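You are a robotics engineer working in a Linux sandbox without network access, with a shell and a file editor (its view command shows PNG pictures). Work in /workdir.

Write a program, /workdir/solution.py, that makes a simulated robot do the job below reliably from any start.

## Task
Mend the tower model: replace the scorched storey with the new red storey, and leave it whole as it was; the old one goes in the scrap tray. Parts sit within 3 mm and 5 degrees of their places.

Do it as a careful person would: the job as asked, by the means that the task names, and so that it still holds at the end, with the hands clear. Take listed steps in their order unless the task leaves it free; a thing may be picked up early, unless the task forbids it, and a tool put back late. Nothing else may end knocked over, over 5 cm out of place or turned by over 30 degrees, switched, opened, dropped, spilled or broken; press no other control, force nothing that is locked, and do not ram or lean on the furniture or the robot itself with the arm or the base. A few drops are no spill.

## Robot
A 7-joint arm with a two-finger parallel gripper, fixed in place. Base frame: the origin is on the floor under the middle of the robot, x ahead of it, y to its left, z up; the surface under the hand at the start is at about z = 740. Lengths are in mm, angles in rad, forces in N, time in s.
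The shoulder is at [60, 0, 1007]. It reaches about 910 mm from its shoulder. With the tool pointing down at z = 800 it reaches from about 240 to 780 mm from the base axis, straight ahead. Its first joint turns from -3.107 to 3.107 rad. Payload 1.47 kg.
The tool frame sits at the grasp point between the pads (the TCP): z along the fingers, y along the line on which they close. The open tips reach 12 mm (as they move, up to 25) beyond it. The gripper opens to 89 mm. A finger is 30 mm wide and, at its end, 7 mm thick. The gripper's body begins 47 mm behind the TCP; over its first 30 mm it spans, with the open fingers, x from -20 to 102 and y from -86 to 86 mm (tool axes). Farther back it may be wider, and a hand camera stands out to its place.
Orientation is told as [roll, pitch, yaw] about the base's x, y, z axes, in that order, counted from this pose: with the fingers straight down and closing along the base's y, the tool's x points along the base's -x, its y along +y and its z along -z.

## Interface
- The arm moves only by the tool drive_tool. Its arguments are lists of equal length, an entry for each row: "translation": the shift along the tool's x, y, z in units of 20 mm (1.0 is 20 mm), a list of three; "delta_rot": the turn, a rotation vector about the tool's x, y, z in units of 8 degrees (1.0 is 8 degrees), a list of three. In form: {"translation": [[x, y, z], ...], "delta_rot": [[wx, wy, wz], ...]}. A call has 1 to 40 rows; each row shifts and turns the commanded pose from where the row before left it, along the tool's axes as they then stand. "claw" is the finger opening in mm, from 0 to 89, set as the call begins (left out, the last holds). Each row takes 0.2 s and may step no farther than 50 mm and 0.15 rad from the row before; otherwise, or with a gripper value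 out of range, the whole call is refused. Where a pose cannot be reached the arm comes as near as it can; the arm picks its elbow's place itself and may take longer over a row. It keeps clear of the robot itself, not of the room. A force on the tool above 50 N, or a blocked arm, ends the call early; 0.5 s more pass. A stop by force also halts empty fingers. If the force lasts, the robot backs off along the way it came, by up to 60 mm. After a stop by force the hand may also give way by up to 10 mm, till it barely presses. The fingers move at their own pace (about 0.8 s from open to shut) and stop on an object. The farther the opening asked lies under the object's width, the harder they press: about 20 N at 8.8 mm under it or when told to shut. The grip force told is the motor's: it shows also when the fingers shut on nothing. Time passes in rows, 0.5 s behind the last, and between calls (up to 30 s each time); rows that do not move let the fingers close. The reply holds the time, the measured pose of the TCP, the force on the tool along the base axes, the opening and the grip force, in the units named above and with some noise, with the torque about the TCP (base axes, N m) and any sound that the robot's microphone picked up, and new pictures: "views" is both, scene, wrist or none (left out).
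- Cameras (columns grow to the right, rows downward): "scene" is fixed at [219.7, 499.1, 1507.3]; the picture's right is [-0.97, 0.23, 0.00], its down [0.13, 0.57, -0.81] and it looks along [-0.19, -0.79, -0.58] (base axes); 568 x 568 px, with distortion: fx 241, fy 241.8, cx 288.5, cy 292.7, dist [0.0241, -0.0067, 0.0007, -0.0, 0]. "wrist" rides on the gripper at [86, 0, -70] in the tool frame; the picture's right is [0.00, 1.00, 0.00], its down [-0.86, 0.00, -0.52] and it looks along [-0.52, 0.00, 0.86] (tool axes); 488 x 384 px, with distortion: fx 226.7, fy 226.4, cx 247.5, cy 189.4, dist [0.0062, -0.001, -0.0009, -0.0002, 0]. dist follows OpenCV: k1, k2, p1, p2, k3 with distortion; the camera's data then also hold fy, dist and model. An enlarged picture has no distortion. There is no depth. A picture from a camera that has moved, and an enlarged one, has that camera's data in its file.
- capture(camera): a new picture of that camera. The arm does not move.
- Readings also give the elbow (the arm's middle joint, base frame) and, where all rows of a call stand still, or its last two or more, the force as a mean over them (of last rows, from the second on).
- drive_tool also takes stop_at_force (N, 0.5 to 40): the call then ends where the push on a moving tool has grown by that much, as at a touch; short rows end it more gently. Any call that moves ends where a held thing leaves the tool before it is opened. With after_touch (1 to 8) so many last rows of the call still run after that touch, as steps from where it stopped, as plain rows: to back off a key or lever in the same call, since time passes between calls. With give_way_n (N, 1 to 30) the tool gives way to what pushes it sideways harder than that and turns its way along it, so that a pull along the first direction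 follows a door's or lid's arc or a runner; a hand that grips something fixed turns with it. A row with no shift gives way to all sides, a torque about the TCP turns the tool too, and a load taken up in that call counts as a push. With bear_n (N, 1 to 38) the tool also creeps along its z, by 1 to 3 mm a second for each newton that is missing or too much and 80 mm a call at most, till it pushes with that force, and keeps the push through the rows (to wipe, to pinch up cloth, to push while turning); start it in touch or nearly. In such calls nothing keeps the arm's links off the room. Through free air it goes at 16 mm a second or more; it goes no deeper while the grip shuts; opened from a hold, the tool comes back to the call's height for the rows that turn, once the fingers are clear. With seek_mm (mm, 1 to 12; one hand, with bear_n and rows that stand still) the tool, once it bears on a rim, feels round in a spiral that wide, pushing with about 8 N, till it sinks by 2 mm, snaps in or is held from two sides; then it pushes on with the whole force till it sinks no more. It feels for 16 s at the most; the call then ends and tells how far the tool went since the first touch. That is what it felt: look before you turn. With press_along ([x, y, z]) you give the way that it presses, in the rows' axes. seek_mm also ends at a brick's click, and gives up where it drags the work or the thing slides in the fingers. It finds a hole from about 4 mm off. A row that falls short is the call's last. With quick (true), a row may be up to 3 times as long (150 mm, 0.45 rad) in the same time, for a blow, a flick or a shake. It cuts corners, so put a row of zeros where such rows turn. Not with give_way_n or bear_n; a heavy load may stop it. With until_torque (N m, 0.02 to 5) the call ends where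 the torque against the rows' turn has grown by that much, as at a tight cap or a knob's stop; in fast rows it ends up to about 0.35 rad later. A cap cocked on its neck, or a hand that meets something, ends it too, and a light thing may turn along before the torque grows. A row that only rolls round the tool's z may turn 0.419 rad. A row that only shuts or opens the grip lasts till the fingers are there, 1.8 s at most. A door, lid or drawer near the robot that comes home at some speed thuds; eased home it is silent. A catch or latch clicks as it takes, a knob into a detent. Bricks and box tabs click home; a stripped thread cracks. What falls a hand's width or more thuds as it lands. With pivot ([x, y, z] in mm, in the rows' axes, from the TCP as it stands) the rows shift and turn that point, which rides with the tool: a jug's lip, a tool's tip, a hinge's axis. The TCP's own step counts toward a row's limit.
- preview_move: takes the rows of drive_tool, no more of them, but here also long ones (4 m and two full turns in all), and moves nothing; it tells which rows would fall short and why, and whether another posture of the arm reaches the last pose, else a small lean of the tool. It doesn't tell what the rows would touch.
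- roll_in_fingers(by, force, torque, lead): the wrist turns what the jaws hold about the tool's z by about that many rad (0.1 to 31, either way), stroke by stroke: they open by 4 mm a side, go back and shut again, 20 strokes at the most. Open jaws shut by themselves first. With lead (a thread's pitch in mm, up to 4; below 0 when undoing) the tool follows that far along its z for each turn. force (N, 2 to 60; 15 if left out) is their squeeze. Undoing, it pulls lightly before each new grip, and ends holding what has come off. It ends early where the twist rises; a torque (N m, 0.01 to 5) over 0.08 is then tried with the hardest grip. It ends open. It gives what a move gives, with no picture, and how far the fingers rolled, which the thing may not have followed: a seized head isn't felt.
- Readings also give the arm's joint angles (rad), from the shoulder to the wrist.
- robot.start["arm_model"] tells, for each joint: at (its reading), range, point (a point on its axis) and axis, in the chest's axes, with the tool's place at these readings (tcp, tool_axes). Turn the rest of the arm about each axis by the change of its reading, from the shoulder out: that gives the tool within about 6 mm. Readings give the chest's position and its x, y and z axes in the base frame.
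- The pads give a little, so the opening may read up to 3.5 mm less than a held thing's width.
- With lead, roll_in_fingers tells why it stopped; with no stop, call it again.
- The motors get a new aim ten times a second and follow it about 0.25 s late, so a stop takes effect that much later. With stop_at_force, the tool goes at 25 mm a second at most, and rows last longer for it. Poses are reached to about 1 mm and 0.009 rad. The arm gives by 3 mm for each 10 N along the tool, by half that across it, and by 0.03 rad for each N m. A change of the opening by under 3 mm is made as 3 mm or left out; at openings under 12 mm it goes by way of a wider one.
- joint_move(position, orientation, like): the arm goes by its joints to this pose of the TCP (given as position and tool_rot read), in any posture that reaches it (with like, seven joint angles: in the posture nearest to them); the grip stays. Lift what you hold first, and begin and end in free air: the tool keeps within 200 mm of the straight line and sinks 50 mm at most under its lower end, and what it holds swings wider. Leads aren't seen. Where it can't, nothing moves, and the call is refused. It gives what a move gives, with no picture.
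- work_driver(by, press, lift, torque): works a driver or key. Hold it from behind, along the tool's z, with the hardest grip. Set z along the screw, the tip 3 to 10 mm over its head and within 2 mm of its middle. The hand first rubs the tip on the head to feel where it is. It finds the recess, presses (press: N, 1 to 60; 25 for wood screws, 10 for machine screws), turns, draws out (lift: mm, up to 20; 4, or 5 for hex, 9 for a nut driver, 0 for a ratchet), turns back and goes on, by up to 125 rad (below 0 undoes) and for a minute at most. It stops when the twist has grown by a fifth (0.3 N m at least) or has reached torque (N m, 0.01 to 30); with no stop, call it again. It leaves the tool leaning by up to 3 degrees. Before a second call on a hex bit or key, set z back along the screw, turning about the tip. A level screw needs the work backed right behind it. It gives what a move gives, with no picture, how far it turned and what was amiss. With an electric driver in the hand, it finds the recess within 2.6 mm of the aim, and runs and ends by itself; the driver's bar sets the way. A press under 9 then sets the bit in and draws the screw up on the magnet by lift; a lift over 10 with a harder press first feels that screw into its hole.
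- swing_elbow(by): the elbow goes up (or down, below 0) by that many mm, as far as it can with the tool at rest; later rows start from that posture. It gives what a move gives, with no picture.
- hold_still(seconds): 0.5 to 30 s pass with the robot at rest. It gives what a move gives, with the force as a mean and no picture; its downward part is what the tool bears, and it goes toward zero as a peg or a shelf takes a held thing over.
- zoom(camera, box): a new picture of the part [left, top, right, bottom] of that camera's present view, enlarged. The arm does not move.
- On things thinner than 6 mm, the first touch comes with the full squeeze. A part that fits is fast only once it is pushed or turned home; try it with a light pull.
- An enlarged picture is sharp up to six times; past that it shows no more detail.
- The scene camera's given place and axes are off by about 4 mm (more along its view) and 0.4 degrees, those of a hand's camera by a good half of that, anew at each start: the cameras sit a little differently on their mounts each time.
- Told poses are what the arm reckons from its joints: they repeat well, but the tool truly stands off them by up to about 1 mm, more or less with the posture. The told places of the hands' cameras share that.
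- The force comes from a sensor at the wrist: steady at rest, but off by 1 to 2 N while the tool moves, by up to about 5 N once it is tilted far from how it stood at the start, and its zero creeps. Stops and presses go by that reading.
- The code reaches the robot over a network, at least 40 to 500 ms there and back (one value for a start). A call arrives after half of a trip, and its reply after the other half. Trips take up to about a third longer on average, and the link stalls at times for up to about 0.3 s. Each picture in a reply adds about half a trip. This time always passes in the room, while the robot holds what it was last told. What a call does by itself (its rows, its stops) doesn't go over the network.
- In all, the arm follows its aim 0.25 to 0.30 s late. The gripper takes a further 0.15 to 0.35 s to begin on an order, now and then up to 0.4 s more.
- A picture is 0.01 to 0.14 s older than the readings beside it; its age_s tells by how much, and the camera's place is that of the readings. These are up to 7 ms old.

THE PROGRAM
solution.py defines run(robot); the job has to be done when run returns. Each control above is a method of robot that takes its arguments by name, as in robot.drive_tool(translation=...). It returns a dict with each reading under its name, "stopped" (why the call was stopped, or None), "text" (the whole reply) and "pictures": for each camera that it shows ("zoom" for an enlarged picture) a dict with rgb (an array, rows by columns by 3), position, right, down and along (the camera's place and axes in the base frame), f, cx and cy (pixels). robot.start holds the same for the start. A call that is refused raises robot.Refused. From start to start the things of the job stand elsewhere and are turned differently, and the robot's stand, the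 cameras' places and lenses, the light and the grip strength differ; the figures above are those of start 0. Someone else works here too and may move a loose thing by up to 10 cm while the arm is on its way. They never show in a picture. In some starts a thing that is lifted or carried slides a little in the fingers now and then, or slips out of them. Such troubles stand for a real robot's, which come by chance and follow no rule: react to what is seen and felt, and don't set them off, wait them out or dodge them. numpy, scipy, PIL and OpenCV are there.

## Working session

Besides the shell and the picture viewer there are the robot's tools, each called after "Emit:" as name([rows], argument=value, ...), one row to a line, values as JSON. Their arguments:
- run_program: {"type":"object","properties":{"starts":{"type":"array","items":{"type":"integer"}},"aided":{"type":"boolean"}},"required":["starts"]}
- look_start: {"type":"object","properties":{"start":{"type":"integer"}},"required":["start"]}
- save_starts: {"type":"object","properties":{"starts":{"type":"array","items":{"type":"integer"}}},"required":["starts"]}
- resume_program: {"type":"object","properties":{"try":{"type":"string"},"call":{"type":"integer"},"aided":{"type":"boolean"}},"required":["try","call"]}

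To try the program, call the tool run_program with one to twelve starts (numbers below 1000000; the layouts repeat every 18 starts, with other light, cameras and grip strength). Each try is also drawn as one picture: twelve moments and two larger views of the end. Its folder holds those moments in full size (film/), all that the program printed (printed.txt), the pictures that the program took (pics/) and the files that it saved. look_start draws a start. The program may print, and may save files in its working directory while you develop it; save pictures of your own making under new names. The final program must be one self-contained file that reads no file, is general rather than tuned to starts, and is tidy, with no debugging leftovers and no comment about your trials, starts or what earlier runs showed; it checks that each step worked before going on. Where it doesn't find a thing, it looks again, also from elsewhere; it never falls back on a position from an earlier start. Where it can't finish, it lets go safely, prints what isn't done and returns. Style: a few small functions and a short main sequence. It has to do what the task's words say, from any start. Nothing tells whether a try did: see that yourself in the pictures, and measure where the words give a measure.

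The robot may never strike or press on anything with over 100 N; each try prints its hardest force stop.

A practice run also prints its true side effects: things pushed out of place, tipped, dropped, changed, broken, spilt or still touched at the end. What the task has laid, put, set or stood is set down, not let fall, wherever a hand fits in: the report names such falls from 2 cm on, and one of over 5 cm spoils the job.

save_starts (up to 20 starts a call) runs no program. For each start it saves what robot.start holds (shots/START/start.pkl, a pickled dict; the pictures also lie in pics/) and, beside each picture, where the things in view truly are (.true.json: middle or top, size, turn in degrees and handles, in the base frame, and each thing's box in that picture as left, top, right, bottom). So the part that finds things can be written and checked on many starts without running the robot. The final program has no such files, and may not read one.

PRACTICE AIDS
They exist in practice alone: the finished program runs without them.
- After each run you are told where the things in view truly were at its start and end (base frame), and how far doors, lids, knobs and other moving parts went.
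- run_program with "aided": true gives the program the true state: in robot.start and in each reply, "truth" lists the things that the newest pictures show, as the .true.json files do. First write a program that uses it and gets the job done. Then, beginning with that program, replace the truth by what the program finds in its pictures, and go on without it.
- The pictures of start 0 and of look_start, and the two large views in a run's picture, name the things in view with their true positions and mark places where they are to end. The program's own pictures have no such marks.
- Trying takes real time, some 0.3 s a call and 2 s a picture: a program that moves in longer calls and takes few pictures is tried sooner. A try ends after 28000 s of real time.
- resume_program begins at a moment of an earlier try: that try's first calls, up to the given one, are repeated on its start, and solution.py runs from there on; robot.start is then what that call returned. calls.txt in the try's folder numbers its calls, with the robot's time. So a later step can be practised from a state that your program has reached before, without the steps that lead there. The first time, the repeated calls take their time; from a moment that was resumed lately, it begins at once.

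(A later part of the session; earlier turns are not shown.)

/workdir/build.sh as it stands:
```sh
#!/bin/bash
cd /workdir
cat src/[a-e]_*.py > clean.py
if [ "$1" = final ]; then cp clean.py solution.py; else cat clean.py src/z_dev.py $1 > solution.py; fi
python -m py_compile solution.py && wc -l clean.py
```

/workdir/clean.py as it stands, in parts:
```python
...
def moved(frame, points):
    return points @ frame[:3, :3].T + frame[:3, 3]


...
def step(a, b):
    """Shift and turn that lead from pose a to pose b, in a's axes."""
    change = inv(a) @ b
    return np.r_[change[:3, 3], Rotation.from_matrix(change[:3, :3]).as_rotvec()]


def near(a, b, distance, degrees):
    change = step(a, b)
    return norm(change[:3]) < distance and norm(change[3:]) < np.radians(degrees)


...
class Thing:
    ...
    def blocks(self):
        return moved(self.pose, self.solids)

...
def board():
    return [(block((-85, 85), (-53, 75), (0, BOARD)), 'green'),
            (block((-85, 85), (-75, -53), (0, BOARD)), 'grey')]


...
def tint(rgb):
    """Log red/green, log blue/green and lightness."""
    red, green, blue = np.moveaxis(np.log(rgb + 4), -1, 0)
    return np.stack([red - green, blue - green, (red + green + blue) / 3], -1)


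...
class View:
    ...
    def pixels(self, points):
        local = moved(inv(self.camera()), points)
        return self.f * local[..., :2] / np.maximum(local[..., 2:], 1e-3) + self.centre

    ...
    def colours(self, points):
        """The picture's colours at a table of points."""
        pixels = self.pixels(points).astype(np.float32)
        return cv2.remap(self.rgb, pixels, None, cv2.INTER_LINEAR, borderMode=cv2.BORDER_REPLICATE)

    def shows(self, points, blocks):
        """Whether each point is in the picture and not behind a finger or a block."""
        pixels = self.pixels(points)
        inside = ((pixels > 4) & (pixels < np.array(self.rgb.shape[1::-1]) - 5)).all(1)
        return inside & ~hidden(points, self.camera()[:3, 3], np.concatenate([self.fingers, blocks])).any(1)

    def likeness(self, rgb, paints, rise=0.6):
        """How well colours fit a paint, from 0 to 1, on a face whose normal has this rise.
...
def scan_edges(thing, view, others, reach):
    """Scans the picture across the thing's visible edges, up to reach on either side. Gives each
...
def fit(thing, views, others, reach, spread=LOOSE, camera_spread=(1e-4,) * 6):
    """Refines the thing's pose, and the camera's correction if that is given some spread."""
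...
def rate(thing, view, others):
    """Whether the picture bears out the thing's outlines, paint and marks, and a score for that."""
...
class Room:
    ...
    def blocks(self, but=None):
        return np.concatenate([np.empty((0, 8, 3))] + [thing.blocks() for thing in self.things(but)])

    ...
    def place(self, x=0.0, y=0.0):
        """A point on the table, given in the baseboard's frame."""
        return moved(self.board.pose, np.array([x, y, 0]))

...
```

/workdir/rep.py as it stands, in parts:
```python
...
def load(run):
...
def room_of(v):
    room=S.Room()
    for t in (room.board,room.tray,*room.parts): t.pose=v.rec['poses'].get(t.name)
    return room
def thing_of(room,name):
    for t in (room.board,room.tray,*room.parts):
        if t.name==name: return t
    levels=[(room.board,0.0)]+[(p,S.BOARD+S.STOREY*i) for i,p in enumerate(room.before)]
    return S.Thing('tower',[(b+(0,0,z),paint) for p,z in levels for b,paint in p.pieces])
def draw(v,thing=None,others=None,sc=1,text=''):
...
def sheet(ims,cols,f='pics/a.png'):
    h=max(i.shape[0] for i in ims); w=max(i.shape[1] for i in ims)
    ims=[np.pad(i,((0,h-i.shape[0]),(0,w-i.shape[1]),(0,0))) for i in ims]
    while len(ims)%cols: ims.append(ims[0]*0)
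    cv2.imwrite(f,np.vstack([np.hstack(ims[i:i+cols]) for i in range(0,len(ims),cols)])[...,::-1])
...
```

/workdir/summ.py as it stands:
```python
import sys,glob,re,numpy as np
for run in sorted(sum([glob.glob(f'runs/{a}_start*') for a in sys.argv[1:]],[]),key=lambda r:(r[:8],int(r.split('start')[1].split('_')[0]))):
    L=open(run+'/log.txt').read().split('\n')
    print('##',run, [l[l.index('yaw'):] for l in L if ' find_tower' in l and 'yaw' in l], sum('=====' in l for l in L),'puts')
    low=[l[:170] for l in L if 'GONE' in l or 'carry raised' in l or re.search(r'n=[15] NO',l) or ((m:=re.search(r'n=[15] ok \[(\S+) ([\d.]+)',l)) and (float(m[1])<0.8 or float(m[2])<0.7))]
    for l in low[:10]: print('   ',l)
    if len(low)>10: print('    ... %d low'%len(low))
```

Emit:
run_program(starts=[0,1,8,10,11,15], aided=true)

```text
start 0: the program ran to its end; ended at 137 s after 195 calls; force stops 0; side effects: none; picture: runs/012_start0/film.png
truly, at the start (base frame, mm): grey storey middle [534.0, -463.0, 775.0], turned -135.0 degrees; red storey middle [607.0, -264.0, 759.0], turned -27.0 degrees; cream storey middle [530.0, -460.0, 837.0], turned -135.0 degrees; yellow storey middle [534.0, -463.0, 868.0], turned -135.0 degrees; blue storey middle [530.0, -460.0, 899.0], turned -135.0 degrees; white storey middle [534.0, -463.0, 930.0], turned -135.0 degrees; model roof middle [534.0, -463.0, 964.0], turned -135.0 degrees; scorched storey middle [534.0, -463.0, 806.0], turned -135.0 degrees; scrap tray top [339.0, -735.0, 744.0], turned -135.0 degrees
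truly, at the end (base frame, mm): grey storey middle [534.0, -463.0, 775.0], turned -135.0 degrees; red storey middle [607.0, -264.0, 759.0], turned -27.0 degrees; cream storey middle [530.0, -460.0, 837.0], turned -135.0 degrees; yellow storey middle [534.0, -463.0, 868.0], turned -135.0 degrees; blue storey middle [530.0, -460.0, 899.0], turned -135.0 degrees; white storey middle [534.0, -463.0, 930.0], turned -135.0 degrees; model roof middle [378.0, -539.0, 762.0], turned -137.0 degrees; scorched storey middle [534.0, -463.0, 806.0], turned -135.0 degrees; scrap tray top [339.0, -735.0, 744.0], turned -135.0 degrees; tower baseboard middle [534.0, -463.0, 752.0], turned -135.0 degrees
the roof does not go down; trying again
there is no clear way to the white storey; trying again
there is no clear way to the white storey; trying again
there is no clear way to the white storey; trying again
there is no clear way to the white storey; trying again
there is no clear way to the white storey; trying again
there is no clear way to the white storey; trying again
there is no clear way to the white storey; trying again
there is no clear way to the white storey; trying again
Stopped: too many attempts went wrong. Not done: put the scorched storey in the tray; set the red storey on the tower; set the cream storey on the tower; set the yellow storey on the tower; set the blue storey on the tower; set the white storey on the tower; set the roof on the tower.
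t=137 calls=195 cpu=10

start 1: the program ran to its end; ended at 384 s after 351 calls; force stops 0; side effects: none; picture: runs/012_start1/film.png
truly, at the start (base frame, mm): grey storey middle [463.0, -392.0, 775.0], turned -135.0 degrees; red storey middle [567.0, -214.0, 759.0], turned 147.0 degrees; cream storey middle [460.0, -389.0, 837.0], turned -135.0 degrees; yellow storey middle [463.0, -392.0, 868.0], turned -135.0 degrees; blue storey middle [460.0, -389.0, 899.0], turned -135.0 degrees; white storey middle [463.0, -392.0, 930.0], turned -135.0 degrees; model roof middle [463.0, -392.0, 964.0], turned -135.0 degrees; scorched storey middle [463.0, -392.0, 806.0], turned -135.0 degrees; scrap tray top [269.0, -665.0, 744.0], turned -135.0 degrees
truly, at the end (base frame, mm): grey storey middle [463.0, -393.0, 775.0], turned -136.0 degrees; red storey middle [463.0, -393.0, 806.0], turned -136.0 degrees; cream storey middle [460.0, -389.0, 837.0], turned -136.0 degrees; yellow storey middle [464.0, -393.0, 868.0], turned -136.0 degrees; blue storey middle [460.0, -390.0, 899.0], turned -136.0 degrees; white storey middle [464.0, -394.0, 930.0], turned -136.0 degrees; model roof middle [463.0, -394.0, 964.0], turned -136.0 degrees; scorched storey middle [272.0, -664.0, 763.0], turned 45.0 degrees; scrap tray top [269.0, -665.0, 744.0], turned -135.0 degrees; tower baseboard middle [463.0, -393.0, 752.0], turned -135.0 degrees
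the blue storey is not where it should be; trying again
The tower is mended.
t=384 calls=351 cpu=11

start 8: the program ran to its end; ended at 89 s after 91 calls; force stops 0; side effects: none; picture: runs/012_start8/film.png
truly, at the start (base frame, mm): grey storey middle [499.0, -357.0, 775.0], turned -135.0 degrees; red storey middle [542.0, -128.0, 759.0], turned 54.0 degrees; cream storey middle [495.0, -354.0, 837.0], turned -135.0 degrees; yellow storey middle [499.0, -357.0, 868.0], turned -135.0 degrees; blue storey middle [495.0, -354.0, 899.0], turned -135.0 degrees; white storey middle [499.0, -357.0, 930.0], turned -135.0 degrees; model roof middle [498.0, -357.0, 964.0], turned -135.0 degrees; scorched storey middle [499.0, -357.0, 806.0], turned -135.0 degrees; scrap tray top [304.0, -629.0, 744.0], turned -135.0 degrees
truly, at the end (base frame, mm): grey storey middle [499.0, -357.0, 775.0], turned -135.0 degrees; red storey middle [542.0, -128.0, 759.0], turned 54.0 degrees; cream storey middle [495.0, -354.0, 837.0], turned -135.0 degrees; yellow storey middle [499.0, -357.0, 868.0], turned -135.0 degrees; blue storey middle [495.0, -354.0, 899.0], turned -135.0 degrees; white storey middle [499.0, -357.0, 930.0], turned -135.0 degrees; model roof middle [498.0, -357.0, 964.0], turned -135.0 degrees; scorched storey middle [499.0, -357.0, 806.0], turned -135.0 degrees; scrap tray top [304.0, -629.0, 744.0], turned -135.0 degrees; tower baseboard middle [499.0, -357.0, 752.0], turned -135.0 degrees
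Stopped: the scrap tray was not found. Not done: put the scorched storey in the tray; set the red storey on the tower; set the cream storey on the tower; set the yellow storey on the tower; set the blue storey on the tower; set the white storey on the tower; set the roof on the tower.
t=89 calls=91 cpu=10

start 10: the program ran to its end; ended at 437 s after 353 calls; force stops 0; side effects: none; picture: runs/012_start10/film.png
truly, at the start (base frame, mm): grey storey middle [499.0, -357.0, 775.0], turned -135.0 degrees; red storey middle [651.0, -244.0, 759.0], turned 99.0 degrees; cream storey middle [495.0, -354.0, 837.0], turned -135.0 degrees; yellow storey middle [499.0, -357.0, 868.0], turned -135.0 degrees; blue storey middle [495.0, -354.0, 899.0], turned -135.0 degrees; white storey middle [499.0, -357.0, 930.0], turned -135.0 degrees; model roof middle [498.0, -357.0, 964.0], turned -135.0 degrees; scorched storey middle [499.0, -357.0, 806.0], turned -135.0 degrees; scrap tray top [304.0, -629.0, 744.0], turned -135.0 degrees
truly, at the end (base frame, mm): grey storey middle [499.0, -358.0, 775.0], turned -135.0 degrees; red storey middle [499.0, -358.0, 806.0], turned -135.0 degrees; cream storey middle [495.0, -355.0, 837.0], turned -135.0 degrees; yellow storey middle [498.0, -359.0, 868.0], turned -135.0 degrees; blue storey middle [495.0, -355.0, 899.0], turned -135.0 degrees; white storey middle [498.0, -358.0, 930.0], turned -135.0 degrees; model roof middle [499.0, -358.0, 964.0], turned -135.0 degrees; scorched storey middle [305.0, -630.0, 763.0], turned -75.0 degrees; scrap tray top [304.0, -629.0, 744.0], turned -135.0 degrees; tower baseboard middle [499.0, -357.0, 752.0], turned -135.0 degrees
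The tower is mended.
t=436 calls=353 cpu=11

start 11: the program ran to its end; ended at 1801 s after 1214 calls; force stops 0; side effects: none; picture: runs/012_start11/film.png
truly, at the start (base frame, mm): grey storey middle [569.0, -357.0, 775.0], turned -135.0 degrees; red storey middle [620.0, -163.0, 759.0], turned 74.0 degrees; cream storey middle [566.0, -354.0, 837.0], turned -135.0 degrees; yellow storey middle [569.0, -357.0, 868.0], turned -135.0 degrees; blue storey middle [566.0, -354.0, 899.0], turned -135.0 degrees; white storey middle [569.0, -357.0, 930.0], turned -135.0 degrees; model roof middle [569.0, -357.0, 964.0], turned -135.0 degrees; scorched storey middle [569.0, -357.0, 806.0], turned -135.0 degrees; scrap tray top [375.0, -629.0, 744.0], turned -135.0 degrees
truly, at the end (base frame, mm): grey storey middle [569.0, -357.0, 775.0], turned -135.0 degrees; red storey middle [620.0, -163.0, 759.0], turned 74.0 degrees; cream storey middle [767.0, -89.0, 759.0], turned -135.0 degrees; yellow storey middle [484.0, -124.0, 759.0], turned -135.0 degrees; blue storey middle [354.0, -290.0, 759.0], turned -135.0 degrees; white storey middle [443.0, -230.0, 759.0], turned -135.0 degrees; model roof middle [411.0, -432.0, 762.0], turned -135.0 degrees; scorched storey middle [241.0, -475.0, 759.0], turned -135.0 degrees; scrap tray top [375.0, -629.0, 744.0], turned -135.0 degrees; tower baseboard middle [569.0, -357.0, 752.0], turned -135.0 degrees
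Stopped: too many attempts went wrong. Not done: put the scorched storey in the tray; set the red storey on the tower; set the cream storey on the tower; set the yellow storey on the tower; set the blue storey on the tower; set the white storey on the tower; set the roof on the tower.
t=1801 calls=1214 cpu=391

start 15: the program ran to its end; ended at 85 s after 75 calls; force stops 0; side effects: none; picture: runs/012_start15/film.png
truly, at the start (base frame, mm): grey storey middle [534.0, -463.0, 775.0], turned -135.0 degrees; red storey middle [621.0, -195.0, 759.0], turned 123.0 degrees; cream storey middle [530.0, -460.0, 837.0], turned -135.0 degrees; yellow storey middle [534.0, -463.0, 868.0], turned -135.0 degrees; blue storey middle [530.0, -460.0, 899.0], turned -135.0 degrees; white storey middle [534.0, -463.0, 930.0], turned -135.0 degrees; model roof middle [534.0, -463.0, 964.0], turned -135.0 degrees; scorched storey middle [534.0, -463.0, 806.0], turned -135.0 degrees; scrap tray top [339.0, -735.0, 744.0], turned -135.0 degrees
truly, at the end (base frame, mm): grey storey middle [534.0, -463.0, 775.0], turned -135.0 degrees; red storey middle [621.0, -195.0, 759.0], turned 123.0 degrees; cream storey middle [530.0, -460.0, 837.0], turned -135.0 degrees; yellow storey middle [534.0, -463.0, 868.0], turned -135.0 degrees; blue storey middle [530.0, -460.0, 899.0], turned -135.0 degrees; white storey middle [534.0, -463.0, 930.0], turned -135.0 degrees; model roof middle [534.0, -463.0, 964.0], turned -135.0 degrees; scorched storey middle [534.0, -463.0, 806.0], turned -135.0 degrees; scrap tray top [339.0, -735.0, 744.0], turned -135.0 degrees; tower baseboard middle [534.0, -463.0, 752.0], turned -135.0 degrees
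Stopped: the scrap tray was not found. Not done: put the scorched storey in the tray; set the red storey on the tower; set the cream storey on the tower; set the yellow storey on the tower; set the blue storey on the tower; set the white storey on the tower; set the roof on the tower.
t=85 calls=75 cpu=8
```

```bash
cd /workdir; python summ.py 012; echo; sed -n 22,50p runs/012_start0/log.txt | cut -c1-200
```

```text
## runs/012_start0 ['yaw -135.1 tilt 0.1 ERR [-0.2 -1.3 -1.2] -0.1 truetilt 0 corr [1.1522 -1.5015 0.6530 -0.0055 0.0009 0.0047] (1.2s)'] 0 puts
      32.7 #25 GONE? red storey
      86.0 #70 carry raised Mishap('the roof does not go down')
      97.0 #91 carry raised Mishap('there is no clear way to the white storey')
     103.8 #106 carry raised Mishap('there is no clear way to the white storey')
     108.3 #120 carry raised Mishap('there is no clear way to the white storey')
     112.5 #134 carry raised Mishap('there is no clear way to the white storey')
     116.5 #148 carry raised Mishap('there is no clear way to the white storey')
     120.7 #162 carry raised Mishap('there is no clear way to the white storey')
     124.8 #176 carry raised Mishap('there is no clear way to the white storey')
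     129.1 #191 carry raised Mishap('there is no clear way to the white storey')
## runs/012_start1 ['yaw -135.0 tilt 0.2 ERR [0.9 -1.3 -1.3] 0.0 truetilt 0 corr [-0.0061 1.6455 -2.7908 -0.0003 -0.0028 0.0009] (1.1s)'] 12 puts
      29.9 #25 GONE? red storey
     111.0 #100 GONE? blue storey
     140.8 #128 GONE? yellow storey
     140.8 #129 GONE? blue storey
     166.3 #153 GONE? yellow storey
     291.1 #265 best_fit blue storey n=1 NO [0.25 0.30 0.33 0.51] [408.6 -188.2 737.6] yaw -135.4 tilt 1.7 ERR [-60.8 0.8 -2.3] -0.4 truetilt 0 (0.0s)
     291.1 #265 carry raised Mishap('the blue storey is not where it should be')
## runs/012_start8 ['yaw -135.0 tilt 0.1 ERR [1.4 -1.5 -1.2] 0.0 truetilt 0 corr [-1.1381 -0.0286 2.4383 -0.0015 -0.0001 -0.0002] (2.8s)'] 0 puts
## runs/012_start10 ['yaw -135.0 tilt 0.0 ERR [-0.9 -1.0 -0.5] -0.0 truetilt 0 corr [0.7896 1.0163 7.0799 -0.0032 0.0004 -0.0058] (1.4s)'] 12 puts
     162.8 #128 GONE? yellow storey
## runs/012_start11 ['yaw -135.0 tilt 0.1 ERR [0.6 -1.4 -0.8] 0.0 truetilt 0 corr [-0.9258 0.4018 0.1962 0.0012 0.0014 -0.0002] (1.5s)'] 51 puts
     155.2 #115 GONE? red storey
     172.8 #129 GONE? yellow storey
     212.6 #154 GONE? yellow storey
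## runs/012_start15 ['yaw -135.0 tilt 0.1 ERR [1.1 -0.7 -0.8] -0.0 truetilt 0 corr [-0.0987 -2.0655 -3.6069 0.0005 0.0031 0.0046] (1.3s)'] 0 puts

  27.4 #22 choose roof 20 goals -> ('[0.0 0.0 32.0]', 54.0, '[-0.00 -0.00 -0.01]', '[0.00 0.00 0.25]', '[165.0 -60.0 0.0] yaw 0.0 tilt 0.1') (0.1s)
  27.4 #23 route ['[534 -464 1033]'] (0.0s)
  32.7 #24    drive 6 {'claw': 76.0} [533.2, -463.5, 1032.8] [0.002, 0.002, 2.355] F [-0.4, 0.0, 0.8] op 75.9 j7 0.129  
  32.7 #25 GONE? red storey
  32.7 #26 best_fit red storey n=1 ok [1.00 0.97 0.66 0.86] [607.1 -263.9 738.0] yaw -26.8 tilt 0.4 ERR [0.1 -0.0 -2.0] 0.2 truetilt 0 (0.0s)
  32.7 #27 best_fit roof n=1 ok [1.00 1.00 0.55] [532.9 -463.5 940.1] yaw -135.0 tilt 0.3 ERR [-1.1 -0.6 -1.9] -0.0 truetilt 0 (0.0s)
  35.1 #28    drive 4 {'stop_at_force': 7} [533.3, -463.9, 1017.6] [0.002, 0.002, 2.356] F [-0.1, 0.1, 0.2] op 75.9 j7 0.154  
  35.1 #29 best_fit roof n=1 ok [1.00 0.99 0.41] [533.2 -463.5 940.4] yaw -135.1 tilt 0.3 ERR [-0.7 -0.6 -1.6] -0.1 truetilt 0 (0.0s)
  38.1 #30    drive 10 {'stop_at_force': 7} [533.4, -463.9, 972.0] [0.002, 0.002, 2.355] F [-0.1, 0.2, 0.3] op 75.9 j7 0.176  
  38.1 #31 best_fit roof n=1 ok [1.00 0.98 0.33] [532.9 -463.8 941.1] yaw -134.4 tilt 0.8 ERR [-0.9 -0.6 -1.0] 0.6 truetilt 0 (0.0s)
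  39.3 #32    drive 1 {'stop_at_force': 7} [533.5, -463.8, 972.2] [0.002, 0.003, 2.363] F [-0.1, 0.3, 0.1] op 75.9 j7 0.169  
  40.2 #33    drive 1 {'stop_at_force': 7} [533.4, -464.0, 972.1] [0.007, -0.006, 2.363] F [0.1, 0.4, 0.3] op 75.9 j7 0.168  
  41.1 #34    drive 1 {'stop_at_force': 7} [533.2, -464.1, 972.0] [0.014, 0.0, 2.363] F [0.1, 0.2, -0.1] op 75.9 j7 0.171  
  43.2 #35    drive 1 {'claw': 0.0} [533.4, -463.9, 972.4] [0.014, 0.0, 2.363] F [-0.2, 0.6, 0.1] op 54.1 j7 0.173  
  46.1 #36    drive 11 {'stop_at_force': 10} [532.8, -464.5, 1021.0] [0.014, 0.0, 2.363] F [-0.3, 0.5, -0.4] op 54.1 j7 0.138  
  46.1 #37 route ['[375 -538 1021]', '[375 -538 820]'] (0.0s)
  48.1 #38    drive 5 {} [375.1, -538.6, 1021.5] [-0.005, 0.001, 2.356] F [0.2, 0.4, -0.4] op 54.1 j7 -0.091  
  50.0 #39    drive 6 {} [374.6, -538.8, 820.9] [0.006, 0.005, 2.354] F [-0.2, 0.4, -0.3] op 54.1 j7 -0.021  
  50.0 #41 best_fit roof n=5 ok [0.96 0.92 0.50] [376.1 -542.4 785.7] yaw -133.1 tilt 13.5 ERR [-1.5 0.3 -4.9] 1.9 truetilt 1 (0.1s)
  52.5 #42    drive 6 {'stop_at_force': 7} [378.9, -540.4, 793.4] [0.002, -0.23, 2.323] F [0.1, 0.2, -0.7] op 54.1 j7 0.0  
  52.5 #43 best_fit roof n=5 ok [1.00 1.00 0.50] [370.5 -536.1 755.4] yaw -133.1 tilt 8.3 ERR [-9.5 5.3 -7.8] 3.9 truetilt 13 (0.1s)
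  54.1 #44    drive 3 {'stop_at_force': 7} [384.8, -546.1, 788.1] [-0.003, -0.347, 2.293] F [-0.2, 0.1, -0.2] op 54.1 j7 -0.072  
  55.2 #45    drive 1 {'stop_at_force': 7} [383.3, -545.7, 786.7] [-0.007, -0.353, 2.293] F [-0.5, 0.3, -1.0] op 54.1 j7 -0.072  
  56.1 #46    drive 1 {'stop_at_force': 7} [383.7, -544.9, 787.0] [-0.005, -0.354, 2.293] F [-0.5, 0.2, -0.9] op 54.1 j7 -0.068  ['out of reach, approached as far as the arm can']
  57.0 #47    drive 1 {'stop_at_force': 7} [383.0, -543.9, 786.6] [0.002, -0.361, 2.292] F [-0.3, -0.1, -0.5] op 54.1 j7 -0.079  
  58.7 #48    drive 15 {'stop_at_force': 5} [383.9, -544.9, 784.0] [0.002, -0.356, 2.292] F [-0.2, -0.1, 0.4] op 54.1 j7 -0.073 stopped in row 5: the force on the tool changed by as much as was asked;
  60.0 #49    drive 3 {} [383.4, -544.2, 792.3] [0.0, -0.359, 2.292] F [-0.2, 0.3, -0.6] op 54.1 j7 -0.082  
  60.0 #50 best_fit roof n=5 ok [0.98 1.00 0.50] [373.7 -536.7 758.8] yaw -136.4 tilt 9.0 ERR [-4.9 2.9 -3.5] 2.6 truetilt 20 (0.1s)
  61.6 #51    drive 2 {'stop_at_force': 7} [381.0, -541.6, 784.7] [-0.018, -0.206, 2.321] F [0.3, 0.4, -0.7] op 54.1 j7 0.044  
```

```bash
cd /workdir && grep "tray" runs/012_start8/log.txt | head -12 | cut -c1-190;  grep "tray" runs/012_start15/log.txt | head -8 | cut -c1-190; grep "choose scorch" runs/012_start11/log.txt | head -5 | cut -c1-190; grep -A8 "put ====.*cream" runs/012_start11/log.txt | head -12 | cut -c1-200
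```

```text
  38.3 #33 best_fit scrap tray n=6 ok [0.86 0.82] [307.2 -630.5 740.0] yaw 45.3 tilt 0.0 ERR [3.2 -1.5 -0.0] -179.7 truetilt 0 (0.2s)
  38.3 #33 best_fit scrap tray n=2 ok [0.86 0.81] [307.2 -630.5 740.0] yaw 45.3 tilt 0.0 ERR [3.2 -1.5 -0.0] -179.7 truetilt 0 (0.1s)
  38.3 #34 best_fit scrap tray n=6 NO [0.58 0.72] [127.5 -81.4 740.0] yaw 7.7 tilt 0.0 ERR [-176.5 547.6 0.0] 142.7 truetilt 0 (0.2s)
  38.3 #34 best_fit scrap tray n=2 NO [0.59 0.72] [127.4 -81.4 740.0] yaw 7.7 tilt 0.0 ERR [-176.6 547.6 0.0] 142.7 truetilt 0 (0.1s)
  38.3 #34 spot ('scrap tray', False) (0.6s)
  40.5 #38 best_fit scrap tray n=6 ok [0.82 0.81] [307.2 -630.3 740.0] yaw -134.7 tilt 0.0 ERR [3.2 -1.3 -0.0] 0.3 truetilt 0 (0.2s)
  40.5 #38 best_fit scrap tray n=2 ok [0.84 0.81] [307.2 -630.3 740.0] yaw -134.7 tilt 0.0 ERR [3.2 -1.3 -0.0] 0.3 truetilt 0 (0.1s)
  40.5 #39 best_fit scrap tray n=6 NO [0.50 0.74] [128.9 -76.4 740.0] yaw -81.1 tilt 0.0 ERR [-175.1 552.6 -0.0] 53.9 truetilt 0 (0.2s)
  40.5 #39 best_fit scrap tray n=2 NO [0.50 0.76] [127.0 -75.8 740.0] yaw -80.6 tilt 0.0 ERR [-177.0 553.2 0.0] 54.4 truetilt 0 (0.1s)
  40.5 #39 spot ('scrap tray', False) (0.6s)
  43.8 #43 best_fit scrap tray n=6 ok [0.85 0.91] [307.5 -629.7 740.0] yaw -135.0 tilt 0.0 ERR [3.5 -0.7 -0.0] 0.0 truetilt 0 (0.2s)
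  43.8 #43 best_fit scrap tray n=2 ok [0.84 0.91] [307.5 -629.7 740.0] yaw -135.0 tilt 0.0 ERR [3.5 -0.7 -0.0] 0.0 truetilt 0 (0.1s)
  28.3 #19 best_fit scrap tray n=6 ok [0.85 0.83] [341.2 -734.8 740.0] yaw 45.1 tilt 0.0 (0.2s)
  28.3 #19 best_fit scrap tray n=2 ok [0.87 0.83] [341.2 -734.7 740.0] yaw 45.1 tilt 0.0 (0.1s)
  28.3 #20 best_fit scrap tray n=6 NO [0.42 0.58] [214.2 -186.7 740.0] yaw -130.3 tilt 0.0 (0.2s)
  28.3 #20 best_fit scrap tray n=2 NO [0.40 0.57] [214.2 -187.0 740.0] yaw -130.1 tilt 0.0 (0.1s)
  28.3 #20 spot ('scrap tray', False) (0.6s)
  31.5 #24 best_fit scrap tray n=6 ok [0.87 0.83] [341.2 -734.6 740.0] yaw -135.1 tilt 0.0 (0.2s)
  31.5 #24 best_fit scrap tray n=2 ok [0.85 0.83] [341.2 -734.6 740.0] yaw -134.9 tilt 0.1 (0.1s)
  31.5 #25 best_fit scrap tray n=6 NO [0.44 0.55] [212.8 -189.3 740.0] yaw 50.8 tilt 0.0 (0.2s)
 201.9 #150 choose scorched storey 24 goals -> None (5.5s)
 201.9 #151 choose scorched storey 20 goals -> ('[0.0 0.0 27.5]', 54.0, '[-0.00 -0.00 -0.17]', '[0.00 0.00 0.42]', '[315.0 -150.0 0.0] yaw -0.0 tilt 0.1') (0.3s)
 240.6 #175 choose scorched storey 24 goals -> None (7.3s)
 240.6 #176 choose scorched storey 20 goals -> ('[0.0 0.0 27.5]', 54.0, '[0.00 -0.00 0.42]', '[0.00 0.00 0.42]', '[315.0 -150.0 0.0] yaw -0.0 tilt 0.1') (0.4s)
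 276.1 #199 choose scorched storey 24 goals -> None (7.7s)
 201.9 #150 put =========== cream storey [-329.7 -44.8 0.9] yaw 0.3 tilt 0.1 off [0.3 0.2 0.9 -0.0 -0.1 0.3] (0.2s)
 201.9 #150 carry  (0.9s)
 201.9 #150 choose scorched storey 24 goals -> None (5.5s)
 201.9 #151 choose scorched storey 20 goals -> ('[0.0 0.0 27.5]', 54.0, '[-0.00 -0.00 -0.17]', '[0.00 0.00 0.42]', '[315.0 -150.0 0.0] yaw -0.0 tilt 0.1') (0.3s)
 201.9 #152 route ['[570 -358 874]'] (0.0s)
 212.6 #153    drive 10 {'claw': 76.0} [569.7, -357.2, 875.2] [0.0, 0.0, 2.354] F [-0.6, -0.5, -0.4] op 76.5 j7 -0.148  
 212.6 #154 GONE? yellow storey
 212.6 #155 best_fit yellow storey n=1 ok [1.00 0.95 0.37 0.80] [482.8 -124.2 739.9] yaw -134.6 tilt 0.3 ERR [-1.2 -0.3 -0.1] 0.4 truetilt 0 (0.0s)
 212.6 #156 best_fit scorched storey n=1 ok [1.00 0.92 0.66 0.75] [568.9 -358.2 787.1] yaw -135.0 tilt 0.1 ERR [-0.1 -1.2 0.1] 0.0 truetilt 0 (0.0s)
```

```bash
cd /workdir && python rep.py runs/012_start0 41 43 50 31; grep -n "preview\|route None" runs/012_start0/log.txt | head -5 | cut -c1-220; grep -B6 -m1 "route None" runs/012_start0/log.txt | cut -c1-200 | head -3; grep -A12 "does not go down" runs/012_start0/log.txt | cut -c1-200 | head -24; python - <<'EOF'
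from rep import *
for s in (8,15,11):
    V=load(f'runs/012_start{s}'); r=room_of(V[-1]); c=V[-1].clutter
    loc=S.moved(np.linalg.inv(r.board.pose),c[:,0]); print(s,len(c)); print(np.c_[loc[:,:2],c[:,7,2]-c[:,0,2]][loc[:,0]>100].round().astype(int).tolist())
EOF
```

```text
83:  97.0 #80    preview  (row 2: the arm is stretched; short by 51.0 mm and 0.0 rad; another posture of the arm reaches the last pose)
84:  97.0 #81    preview  (row 2: the arm is stretched; short by 46.0 mm and 0.0 rad; another posture of the arm reaches the last pose)
85:  97.0 #82    preview  (row 2: the arm is stretched; short by 78.0 mm and 0.0 rad; another posture of the arm reaches the last pose)
86:  97.0 #83    preview (row 2: the arm is stretched; short by 105.0 mm and 0.0 rad; another posture of the arm reaches the last pose)
87:  97.0 #84    preview  (row 2: the arm is stretched; short by 57.0 mm and 0.0 rad; another posture of the arm reaches the last pose)
  97.0 #86    preview  (row 2: the arm is stretched; short by 51.0 mm and 0.0 rad; another posture of the arm reaches the last pose)
  97.0 #87    preview  (row 2: the arm is stretched; short by 46.0 mm and 0.0 rad; another posture of the arm reaches the last pose)
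  97.0 #88    preview  (row 2: the arm is stretched; short by 78.0 mm and 0.0 rad; another posture of the arm reaches the last pose)
  86.0 #70 put raised Mishap('the roof does not go down')
  86.0 #70 carry raised Mishap('the roof does not go down')
  87.6 #71    drive 4 {'stop_at_force': 10} [379.8, -543.8, 801.9] [-0.009, -0.213, 2.336] F [-0.4, 0.1, -0.7] op 54.1 j7 0.04  
  87.6 #72 route ['[380 -542 824]'] (0.0s)
  88.8 #73    drive 1 {} [380.1, -542.2, 822.1] [-0.012, -0.22, 2.337] F [-0.7, 0.3, -1.4] op 54.1 j7 0.035  
  93.8 #74    drive 27 {'stop_at_force': 5} [380.6, -542.4, 778.7] [-0.007, -0.215, 2.335] F [-0.3, 0.4, 0.5] op 54.1 j7 0.058 stopped in row 21: the force on the tool changed by as much as was asked;
  93.8 #74 release roof [164.9 -59.7 5.4] yaw 0.1 tilt 0.3
  95.3 #75    drive 1 {'claw': 72.1} [381.1, -541.7, 779.0] [-0.005, -0.214, 2.335] F [-0.2, 0.4, 0.0] op 72.3 j7 0.061  
  97.0 #76    drive 5 {} [389.5, -551.3, 836.5] [-0.009, -0.223, 2.335] F [-0.2, 0.3, -0.2] op 72.0 j7 0.016  
  97.0 #78 best_fit roof n=24 ok [1.00 0.98 0.33] [377.2 -539.3 739.1] yaw -136.8 tilt 0.4 ERR [-0.7 -0.3 -0.9] 0.2 truetilt 0 (0.3s)
  97.0 #78 best_fit roof n=4 ok [1.00 0.98 0.33] [377.2 -539.2 739.1] yaw -136.9 tilt 0.3 ERR [-0.7 -0.2 -0.9] 0.1 truetilt 0 (0.0s)
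  97.0 #78 spot ('roof', True) (0.5s)
  97.0 #79 choose white storey 20 goals -> ('[0.0 0.0 27.5]', 54.0, '[-0.00 -0.00 -0.01]', '[0.00 0.00 -0.02]', '[0.0 -180.0 0.0] yaw 0.0 tilt 0.1') (0.3s)
  97.0 #80    preview  (row 2: the arm is stretched; short by 51.0 mm and 0.0 rad; another posture of the arm reaches the last pose)
8 53
[[104, -450, 38], [104, -430, 38], [304, 10, 76], [324, 10, 76], [344, 10, 76], [364, 10, 76], [384, 10, 76], [404, 10, 76], [424, 10, 76], [444, 10, 76], [464, 10, 76], [304, 30, 76], [324, 30, 153], [344, 30, 153], [364, 30, 153], [384, 30, 153], [404, 30, 153], [424, 30, 153], [444, 30, 153], [464, 30, 153], [304, 50, 76], [324, 50, 153], [344, 50, 131], [364, 50, 115], [384, 50, 115], [404, 50, 115], [424, 50, 115], [444, 50, 115], [464, 50, 115], [304, 70, 76], [324, 70, 76], [344, 70, 55], [364, 70, 38], [384, 70, 38], [404, 70, 38], [424, 70, 38], [444, 70, 38], [464, 70, 38], [304, 90, 76]]
15 88
[[104, -450, 153], [124, -450, 76], [104, -430, 153], [124, -430, 76], [104, -410, 153], [124, -410, 76], [104, -390, 115], [124, -390, 76], [104, -370, 38], [124, -370, 38], [304, 10, 76], [324, 10, 76], [344, 10, 76], [364, 10, 76], [384, 10, 38], [304, 30, 76], [324, 30, 153], [344, 30, 153], [364, 30, 148], [384, 30, 93], [404, 30, 76], [424, 30, 76], [444, 30, 76], [464, 30, 76], [304, 50, 76], [324, 50, 153], [344, 50, 229], [364, 50, 203], [384, 50, 169], [404, 50, 153], [424, 50, 153], [444, 50, 153], [464, 50, 153], [304, 70, 76], [324, 70, 148], [344, 70, 169], [364, 70, 191], [384, 70, 191], [404, 70, 191], [424, 70, 191], [444, 70, 191], [464, 70, 191], [304, 90, 38], [324, 90, 76], [344, 90, 93], [364, 90, 115], [384, 90, 115], [404, 90, 115], [424, 90, 115], [444, 90, 115], [464, 90, 115], [344, 110, 38], [364, 110, 38], [384, 110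, 38], [404, 110, 38], [424, 110, 38], [444, 110, 38], [464, 110, 38]]
11 62
[[104, -450, 280], [124, -450, 267], [144, -450, 191], [164, -450, 115], [184, -450, 38], [104, -430, 267], [124, -430, 267], [144, -430, 191], [164, -430, 115], [184, -430, 38], [104, -410, 191], [124, -410, 191], [144, -410, 191], [164, -410, 115], [184, -410, 38], [104, -390, 115], [124, -390, 115], [144, -390, 115], [164, -390, 115], [184, -390, 38], [104, -370, 38], [124, -370, 38], [144, -370, 38], [164, -370, 38], [184, -370, 38], [364, 10, 38], [384, 10, 38], [304, 30, 55], [324, 30, 76], [344, 30, 76], [364, 30, 76], [304, 50, 76], [324, 50, 153], [344, 50, 153], [364, 50, 76], [304, 70, 76], [324, 70, 153], [344, 70, 153], [364, 70, 76], [304, 90, 76], [324, 90, 115], [344, 90, 115], [364, 90, 55], [304, 110, 38], [324, 110, 38], [344, 110, 38], [364, 110, 38]]
```

View /workdir/pics/a.png

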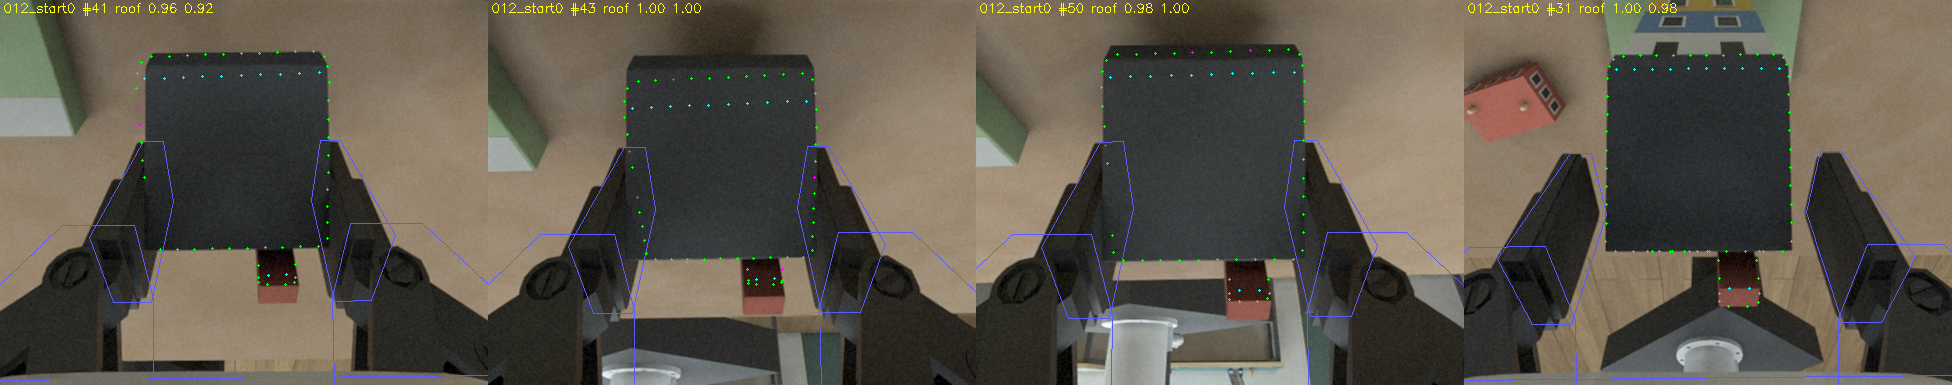

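```bash
cd /workdir && ls runs/012_start0; sed -n '24p;39p;46p;76p' runs/012_start0/calls.txt | cut -c1-200; sed -n 76,83p runs/012_start0/log.txt | cut -c1-200;  grep -n "route" runs/012_start0/log.txt | sed -n 8,14p | cut -c1-200; head -c 1500 runs/012_start0/moves.txt; python - <<'EOF'
from rep import *
np.set_printoptions(precision=2,suppress=True)
for run in sorted(glob.glob('runs/01[12]_start*')):
    V=load(run); v=[v for v in V if not v.rec['fits'] and v.f<300 and v.rec['poses']][0]; r=room_of(v)
    steps=np.arange(-450,451,10); grid=np.array([[r.place(x,y) for x in steps] for y in steps])
    shown=v.shows(grid.reshape(-1,3),r.blocks()).reshape(grid.shape[:2]); rgb=v.colours(grid); t=S.tint(rgb)-v.eye.table
    X,Y=np.meshgrid(steps,steps); w=v.likeness(rgb,'white')>.3
    a=shown&w&(X<150)&(Y>60); b=shown&(abs(X-330)<45)&(abs(Y-55)<45)
    print(run,a.sum(),'leaflet',np.percentile(t[a][:,2],[3,15,50]) if a.any() else None,'tray',np.percentile(t[b][:,2],[50,97]) if b.any() else None)
EOF
```

```text
calls.txt
film
film.png
log.txt
pics
printed.txt
solution.py
views.pkl
24 32.7 s drive_tool
39 50.0 s drive_tool
46 56.1 s drive_tool
76 97.0 s drive_tool
  93.8 #74 release roof [164.9 -59.7 5.4] yaw 0.1 tilt 0.3
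  95.3 #75    drive 1 {'claw': 72.1} [381.1, -541.7, 779.0] [-0.005, -0.214, 2.335] F [-0.2, 0.4, 0.0] op 72.3 j7 0.061  
  97.0 #76    drive 5 {} [389.5, -551.3, 836.5] [-0.009, -0.223, 2.335] F [-0.2, 0.3, -0.2] op 72.0 j7 0.016  
  97.0 #78 best_fit roof n=24 ok [1.00 0.98 0.33] [377.2 -539.3 739.1] yaw -136.8 tilt 0.4 ERR [-0.7 -0.3 -0.9] 0.2 truetilt 0 (0.3s)
  97.0 #78 best_fit roof n=4 ok [1.00 0.98 0.33] [377.2 -539.2 739.1] yaw -136.9 tilt 0.3 ERR [-0.7 -0.2 -0.9] 0.1 truetilt 0 (0.0s)
  97.0 #78 spot ('roof', True) (0.5s)
  97.0 #79 choose white storey 20 goals -> ('[0.0 0.0 27.5]', 54.0, '[-0.00 -0.00 -0.01]', '[0.00 0.00 -0.02]', '[0.0 -180.0 0.0] yaw 0.0 tilt 0.1') (0.3s)
  97.0 #80    preview  (row 2: the arm is stretched; short by 51.0 mm and 0.0 rad; another posture of the arm reaches the last pose)
73:  87.6 #72 route ['[380 -542 824]'] (0.0s)
95:  97.0 #91 route None (0.3s)
112: 103.8 #106 route None (0.3s)
128: 108.3 #120 route None (0.2s)
144: 112.5 #134 route None (0.2s)
160: 116.5 #148 route None (0.2s)
176: 120.7 #162 route None (0.2s)
runs/011_start0 0 leaflet None tray [-0.69 -0.61]
runs/011_start1 102 leaflet [-0.29  0.11  0.48] tray [-0.75 -0.66]
runs/011_start3 0 leaflet None tray [-0.66 -0.6 ]
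runs/011_start4 5 leaflet [0.15 0.26 0.43] tray [-0.74 -0.68]
runs/011_start5 0 leaflet None tray [-0.66 -0.6 ]
runs/011_start6 0 leaflet None tray [-0.79 -0.71]
runs/012_start0 0 leaflet None tray [-0.7  -0.62]
runs/012_start1 102 leaflet [-0.25  0.07  0.47] tray [-0.75 -0.66]
runs/012_start10 0 leaflet None tray [-0.83 -0.77]
runs/012_start11 69 leaflet [-0.19  0.26  0.44] tray [-0.76 -0.7 ]
runs/012_start15 18 leaflet [-0.24 -0.17  0.33] tray [-0.72 -0.66]
runs/012_start8 0 leaflet None tray [-0.52 -0.46]head: cannot open 'runs/012_start0/moves.txt' for reading: No such file or directory
```

```bash
cd /workdir && python - <<'EOF'
from rep import *
ims=[]
for run in sorted(glob.glob('runs/012_start*')):
    V=load(run); v=[v for v in V if not v.rec['fits'] and v.f<300 and v.rec['poses']][0]; im=draw(v)
    for p in v.pixels(v.clutter[:,0]).round().astype(int): cv2.circle(im,tuple(map(int,p)),1,(255,0,0),-1)
    ims.append(im)
sheet(ims,3)
EOF
sed -n 83,96p runs/012_start0/log.txt | cut -c1-150
```

```text
  97.0 #80    preview  (row 2: the arm is stretched; short by 51.0 mm and 0.0 rad; another posture of the arm reaches the last pose)
  97.0 #81    preview  (row 2: the arm is stretched; short by 46.0 mm and 0.0 rad; another posture of the arm reaches the last pose)
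  97.0 #82    preview  (row 2: the arm is stretched; short by 78.0 mm and 0.0 rad; another posture of the arm reaches the last pose)
  97.0 #83    preview (row 2: the arm is stretched; short by 105.0 mm and 0.0 rad; another posture of the arm reaches the last pose)
  97.0 #84    preview  (row 2: the arm is stretched; short by 57.0 mm and 0.0 rad; another posture of the arm reaches the last pose)
  97.0 #85    preview  (row 2: the arm is stretched; short by 78.0 mm and 0.0 rad; another posture of the arm reaches the last pose)
  97.0 #86    preview  (row 2: the arm is stretched; short by 51.0 mm and 0.0 rad; another posture of the arm reaches the last pose)
  97.0 #87    preview  (row 2: the arm is stretched; short by 46.0 mm and 0.0 rad; another posture of the arm reaches the last pose)
  97.0 #88    preview  (row 2: the arm is stretched; short by 78.0 mm and 0.0 rad; another posture of the arm reaches the last pose)
  97.0 #89    preview (row 2: the arm is stretched; short by 105.0 mm and 0.0 rad; another posture of the arm reaches the last pose)
  97.0 #90    preview  (row 2: the arm is stretched; short by 57.0 mm and 0.0 rad; another posture of the arm reaches the last pose)
  97.0 #91    preview  (row 2: the arm is stretched; short by 78.0 mm and 0.0 rad; another posture of the arm reaches the last pose)
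  97.0 #91 route None (0.3s)
  97.0 #91 carry raised Mishap('there is no clear way to the white storey')
```

View /workdir/pics/a.png

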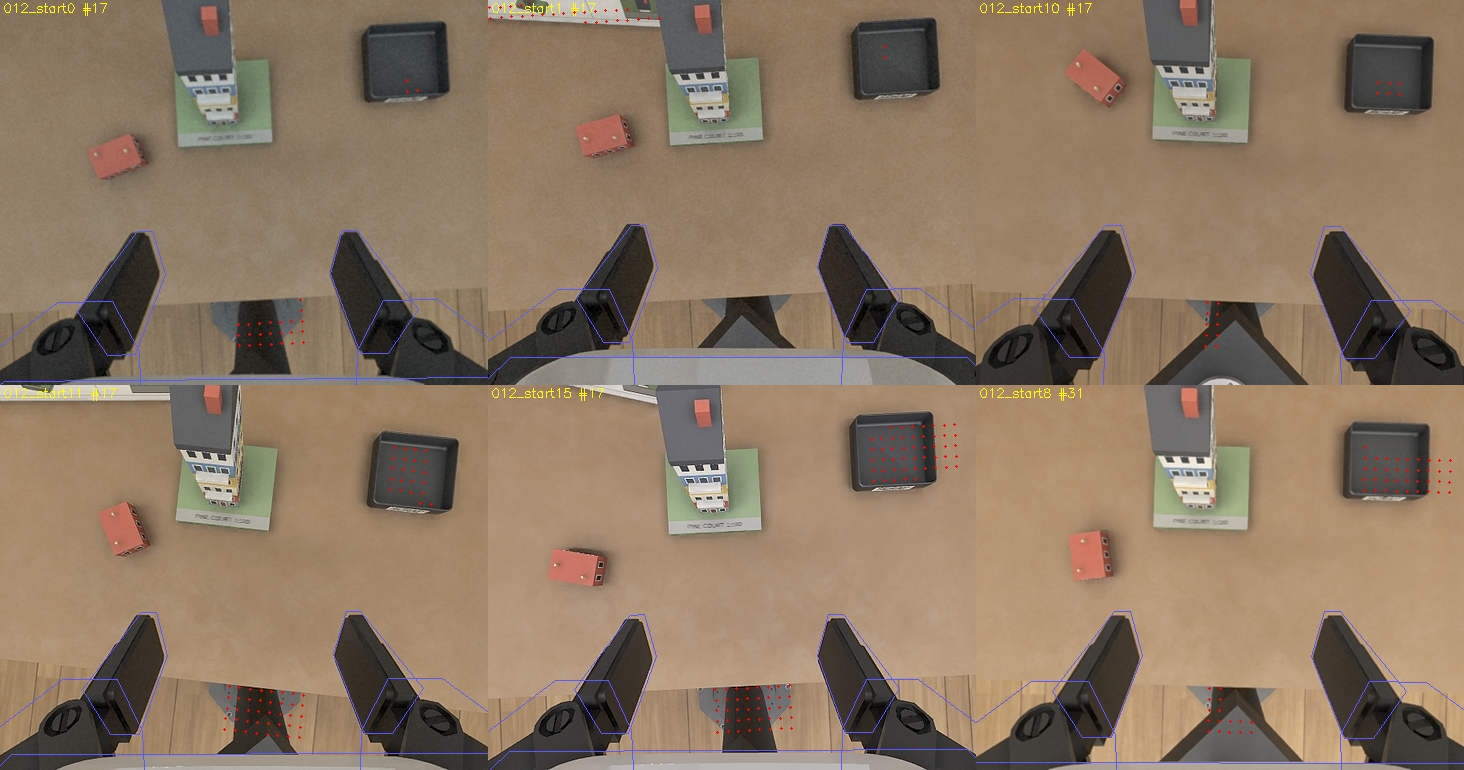

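```bash
cd /workdir && cat > ev.py <<'EOF'
"""Offline check of the ratings: right poses against fits from wrong guesses."""
from rep import *
from collections import defaultdict
from numpy.linalg import inv,norm
NAMES={'roof':'model roof'}
def true_pose(v,t):
    T=v.rec['truth'].get(NAMES.get(t.name,t.name))
    if not T or T.get('tilt',9)>1: return None
    lo,hi=t.solids.reshape(-1,3).min(0),t.solids.reshape(-1,3).max(0)
    return S.pose(np.array(T['centre'])+(0,0,.5*('storey' in t.name)),(0,0,np.radians(T['yaw'])))@S.pose(-(lo+hi)/2)
def cases(args,per=6):
    for run in sum([sorted(glob.glob(f'runs/{a}_start*')) for a in args],[]):
        got=defaultdict(list)
        for v in load(run):
            if not v.rec['fits']: continue
            name,pose=v.rec['fits'][0][:2]
            if name in('tower','scrap tray') or pose is None: continue
            room=room_of(v); t=thing_of(room,name); tp=true_pose(v,t)
            if tp is None or norm(S.moved(pose,t.middle)-S.moved(tp,t.middle))>8: continue
            got[name].append((v,t,room.blocks(t),tp))
        for L in got.values():
            L=L[:16]
            yield from L[::max(1,len(L)//per)][:per+1]
def parts(t,v,o):
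    sc=S.scan_edges(t,v,o,2); close=abs(sc.offsets)<t.size.max()/120+sc.grain
    return (sc.steps*close).max(1)[sc.outline]
if __name__=='__main__':
    rng=np.random.default_rng(0); R=defaultdict(lambda:defaultdict(list)); bad=[]
    for v,t,o,tp in cases(sys.argv[1:],3):
        try:
            t.pose=tp; S.fit(t,[v],o,10); base=t.pose; ok,score=S.rate(t,v,o); r=R[t.name]
            r['ok'].append(ok); r['err'].append(S.step(tp,base)); r['steps'].append(np.percentile(parts(t,v,o),10))
            if not ok: bad.append(('miss',v.run,v.n,t.name))
            for k in range(4):
                g=base@S.pose(t.middle+rng.normal(0,5,3),(rng.choice([-.5,-.25,.25,.5]),*rng.normal(0,.05,2)))@S.pose(-t.middle)
                t.pose=g; S.fit(t,[v],o,10); ok2,s2=S.rate(t,v,o); right=S.near(t.pose,base,2.5,2.5)
                r['conv'].append(right)
                if not right:
                    r['false'].append(ok2); r['beats'].append(s2>score)
                    if ok2: bad.append(('false',v.run,v.n,t.name,S.step(base,t.pose).round(2).tolist(),round(s2,2),round(score,2)))
        except S.Mishap: continue
    np.set_printoptions(precision=2,suppress=True,linewidth=200)
    for n,r in sorted(R.items()):
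        print(n,'ok %d/%d'%(sum(r['ok']),len(r['ok'])),'sd',(np.array(r['err'])*[1,1,1,57,57,57]).std(0),'p10 step',np.percentile(r['steps'],[0,20,50]),'conv %.2f'%np.mean(r['conv']),'false %d beats %d of %d'%(sum(r['false']),sum(r['beats']),len(r['false'])))
    for b in bad[:8]: print(b)
EOF
./build.sh; time python ev.py 009 011 012
```

```text
1061 clean.py
blue storey ok 27/27 sd [0.95 0.74 0.69 0.22 0.19 0.2 ] p10 step [0.75 0.85 0.89] conv 0.34 false 4 beats 0 of 71
cream storey ok 27/27 sd [1.03 0.79 0.64 0.22 0.16 0.3 ] p10 step [0.58 0.72 0.84] conv 0.33 false 8 beats 0 of 72
grey storey ok 3/3 sd [1.24 0.53 0.52 0.37 0.21 0.27] p10 step [0.5  0.55 0.64] conv 0.25 false 1 beats 0 of 9
red storey ok 21/21 sd [1.32 0.63 0.99 0.28 0.39 0.31] p10 step [0.7  0.74 0.8 ] conv 0.39 false 4 beats 1 of 51
roof ok 36/36 sd [1.07 0.93 0.73 0.34 0.54 0.41] p10 step [0.75 0.83 0.9 ] conv 0.40 false 53 beats 8 of 86
scorched storey ok 31/31 sd [0.74 0.86 0.68 0.18 0.2  0.24] p10 step [0.62 0.77 0.8 ] conv 0.35 false 10 beats 1 of 80
white storey ok 35/35 sd [0.82 0.89 0.7  0.3  0.17 0.26] p10 step [0.54 0.69 0.8 ] conv 0.36 false 21 beats 0 of 90
yellow storey ok 27/27 sd [0.86 0.85 0.61 0.2  0.13 0.25] p10 step [0.7  0.74 0.83] conv 0.31 false 4 beats 0 of 74
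('false', 'runs/009_start2', 79, 'roof', [-0.1, -0.76, 1.93, -0.23, -0.0, -0.01], np.float64(1.25), np.float64(1.66))
('false', 'runs/009_start2', 79, 'roof', [-2.4, 0.2, -4.41, 0.26, 0.09, -0.04], np.float64(1.63), np.float64(1.66))
('false', 'runs/009_start2', 450, 'roof', [-0.2, 8.42, -5.06, 0.35, 0.02, -0.0], np.float64(1.26), np.float64(1.66))
('false', 'runs/009_start2', 89, 'white storey', [-1.3, 1.57, 1.34, -0.18, 0.04, -0.03], np.float64(1.17), np.float64(1.96))
('false', 'runs/009_start2', 89, 'white storey', [1.56, 2.59, 2.26, -0.16, -0.04, 0.03], np.float64(1.2), np.float64(1.96))
('false', 'runs/009_start2', 142, 'blue storey', [-5.39, -4.47, 7.51, -0.17, 0.14, -0.08], np.float64(1.59), np.float64(2.03))
('false', 'runs/009_start2', 176, 'yellow storey', [-0.03, 1.45, 2.06, 0.06, 0.0, -0.0], np.float64(1.71), np.float64(2.03))
('false', 'runs/009_start2', 210, 'cream storey', [-1.06, -1.1, 2.61, -0.12, 0.0, -0.03], np.float64(1.52), np.float64(2.18))
real	3m9.912s
user	3m9.271s
sys	0m0.712s
```

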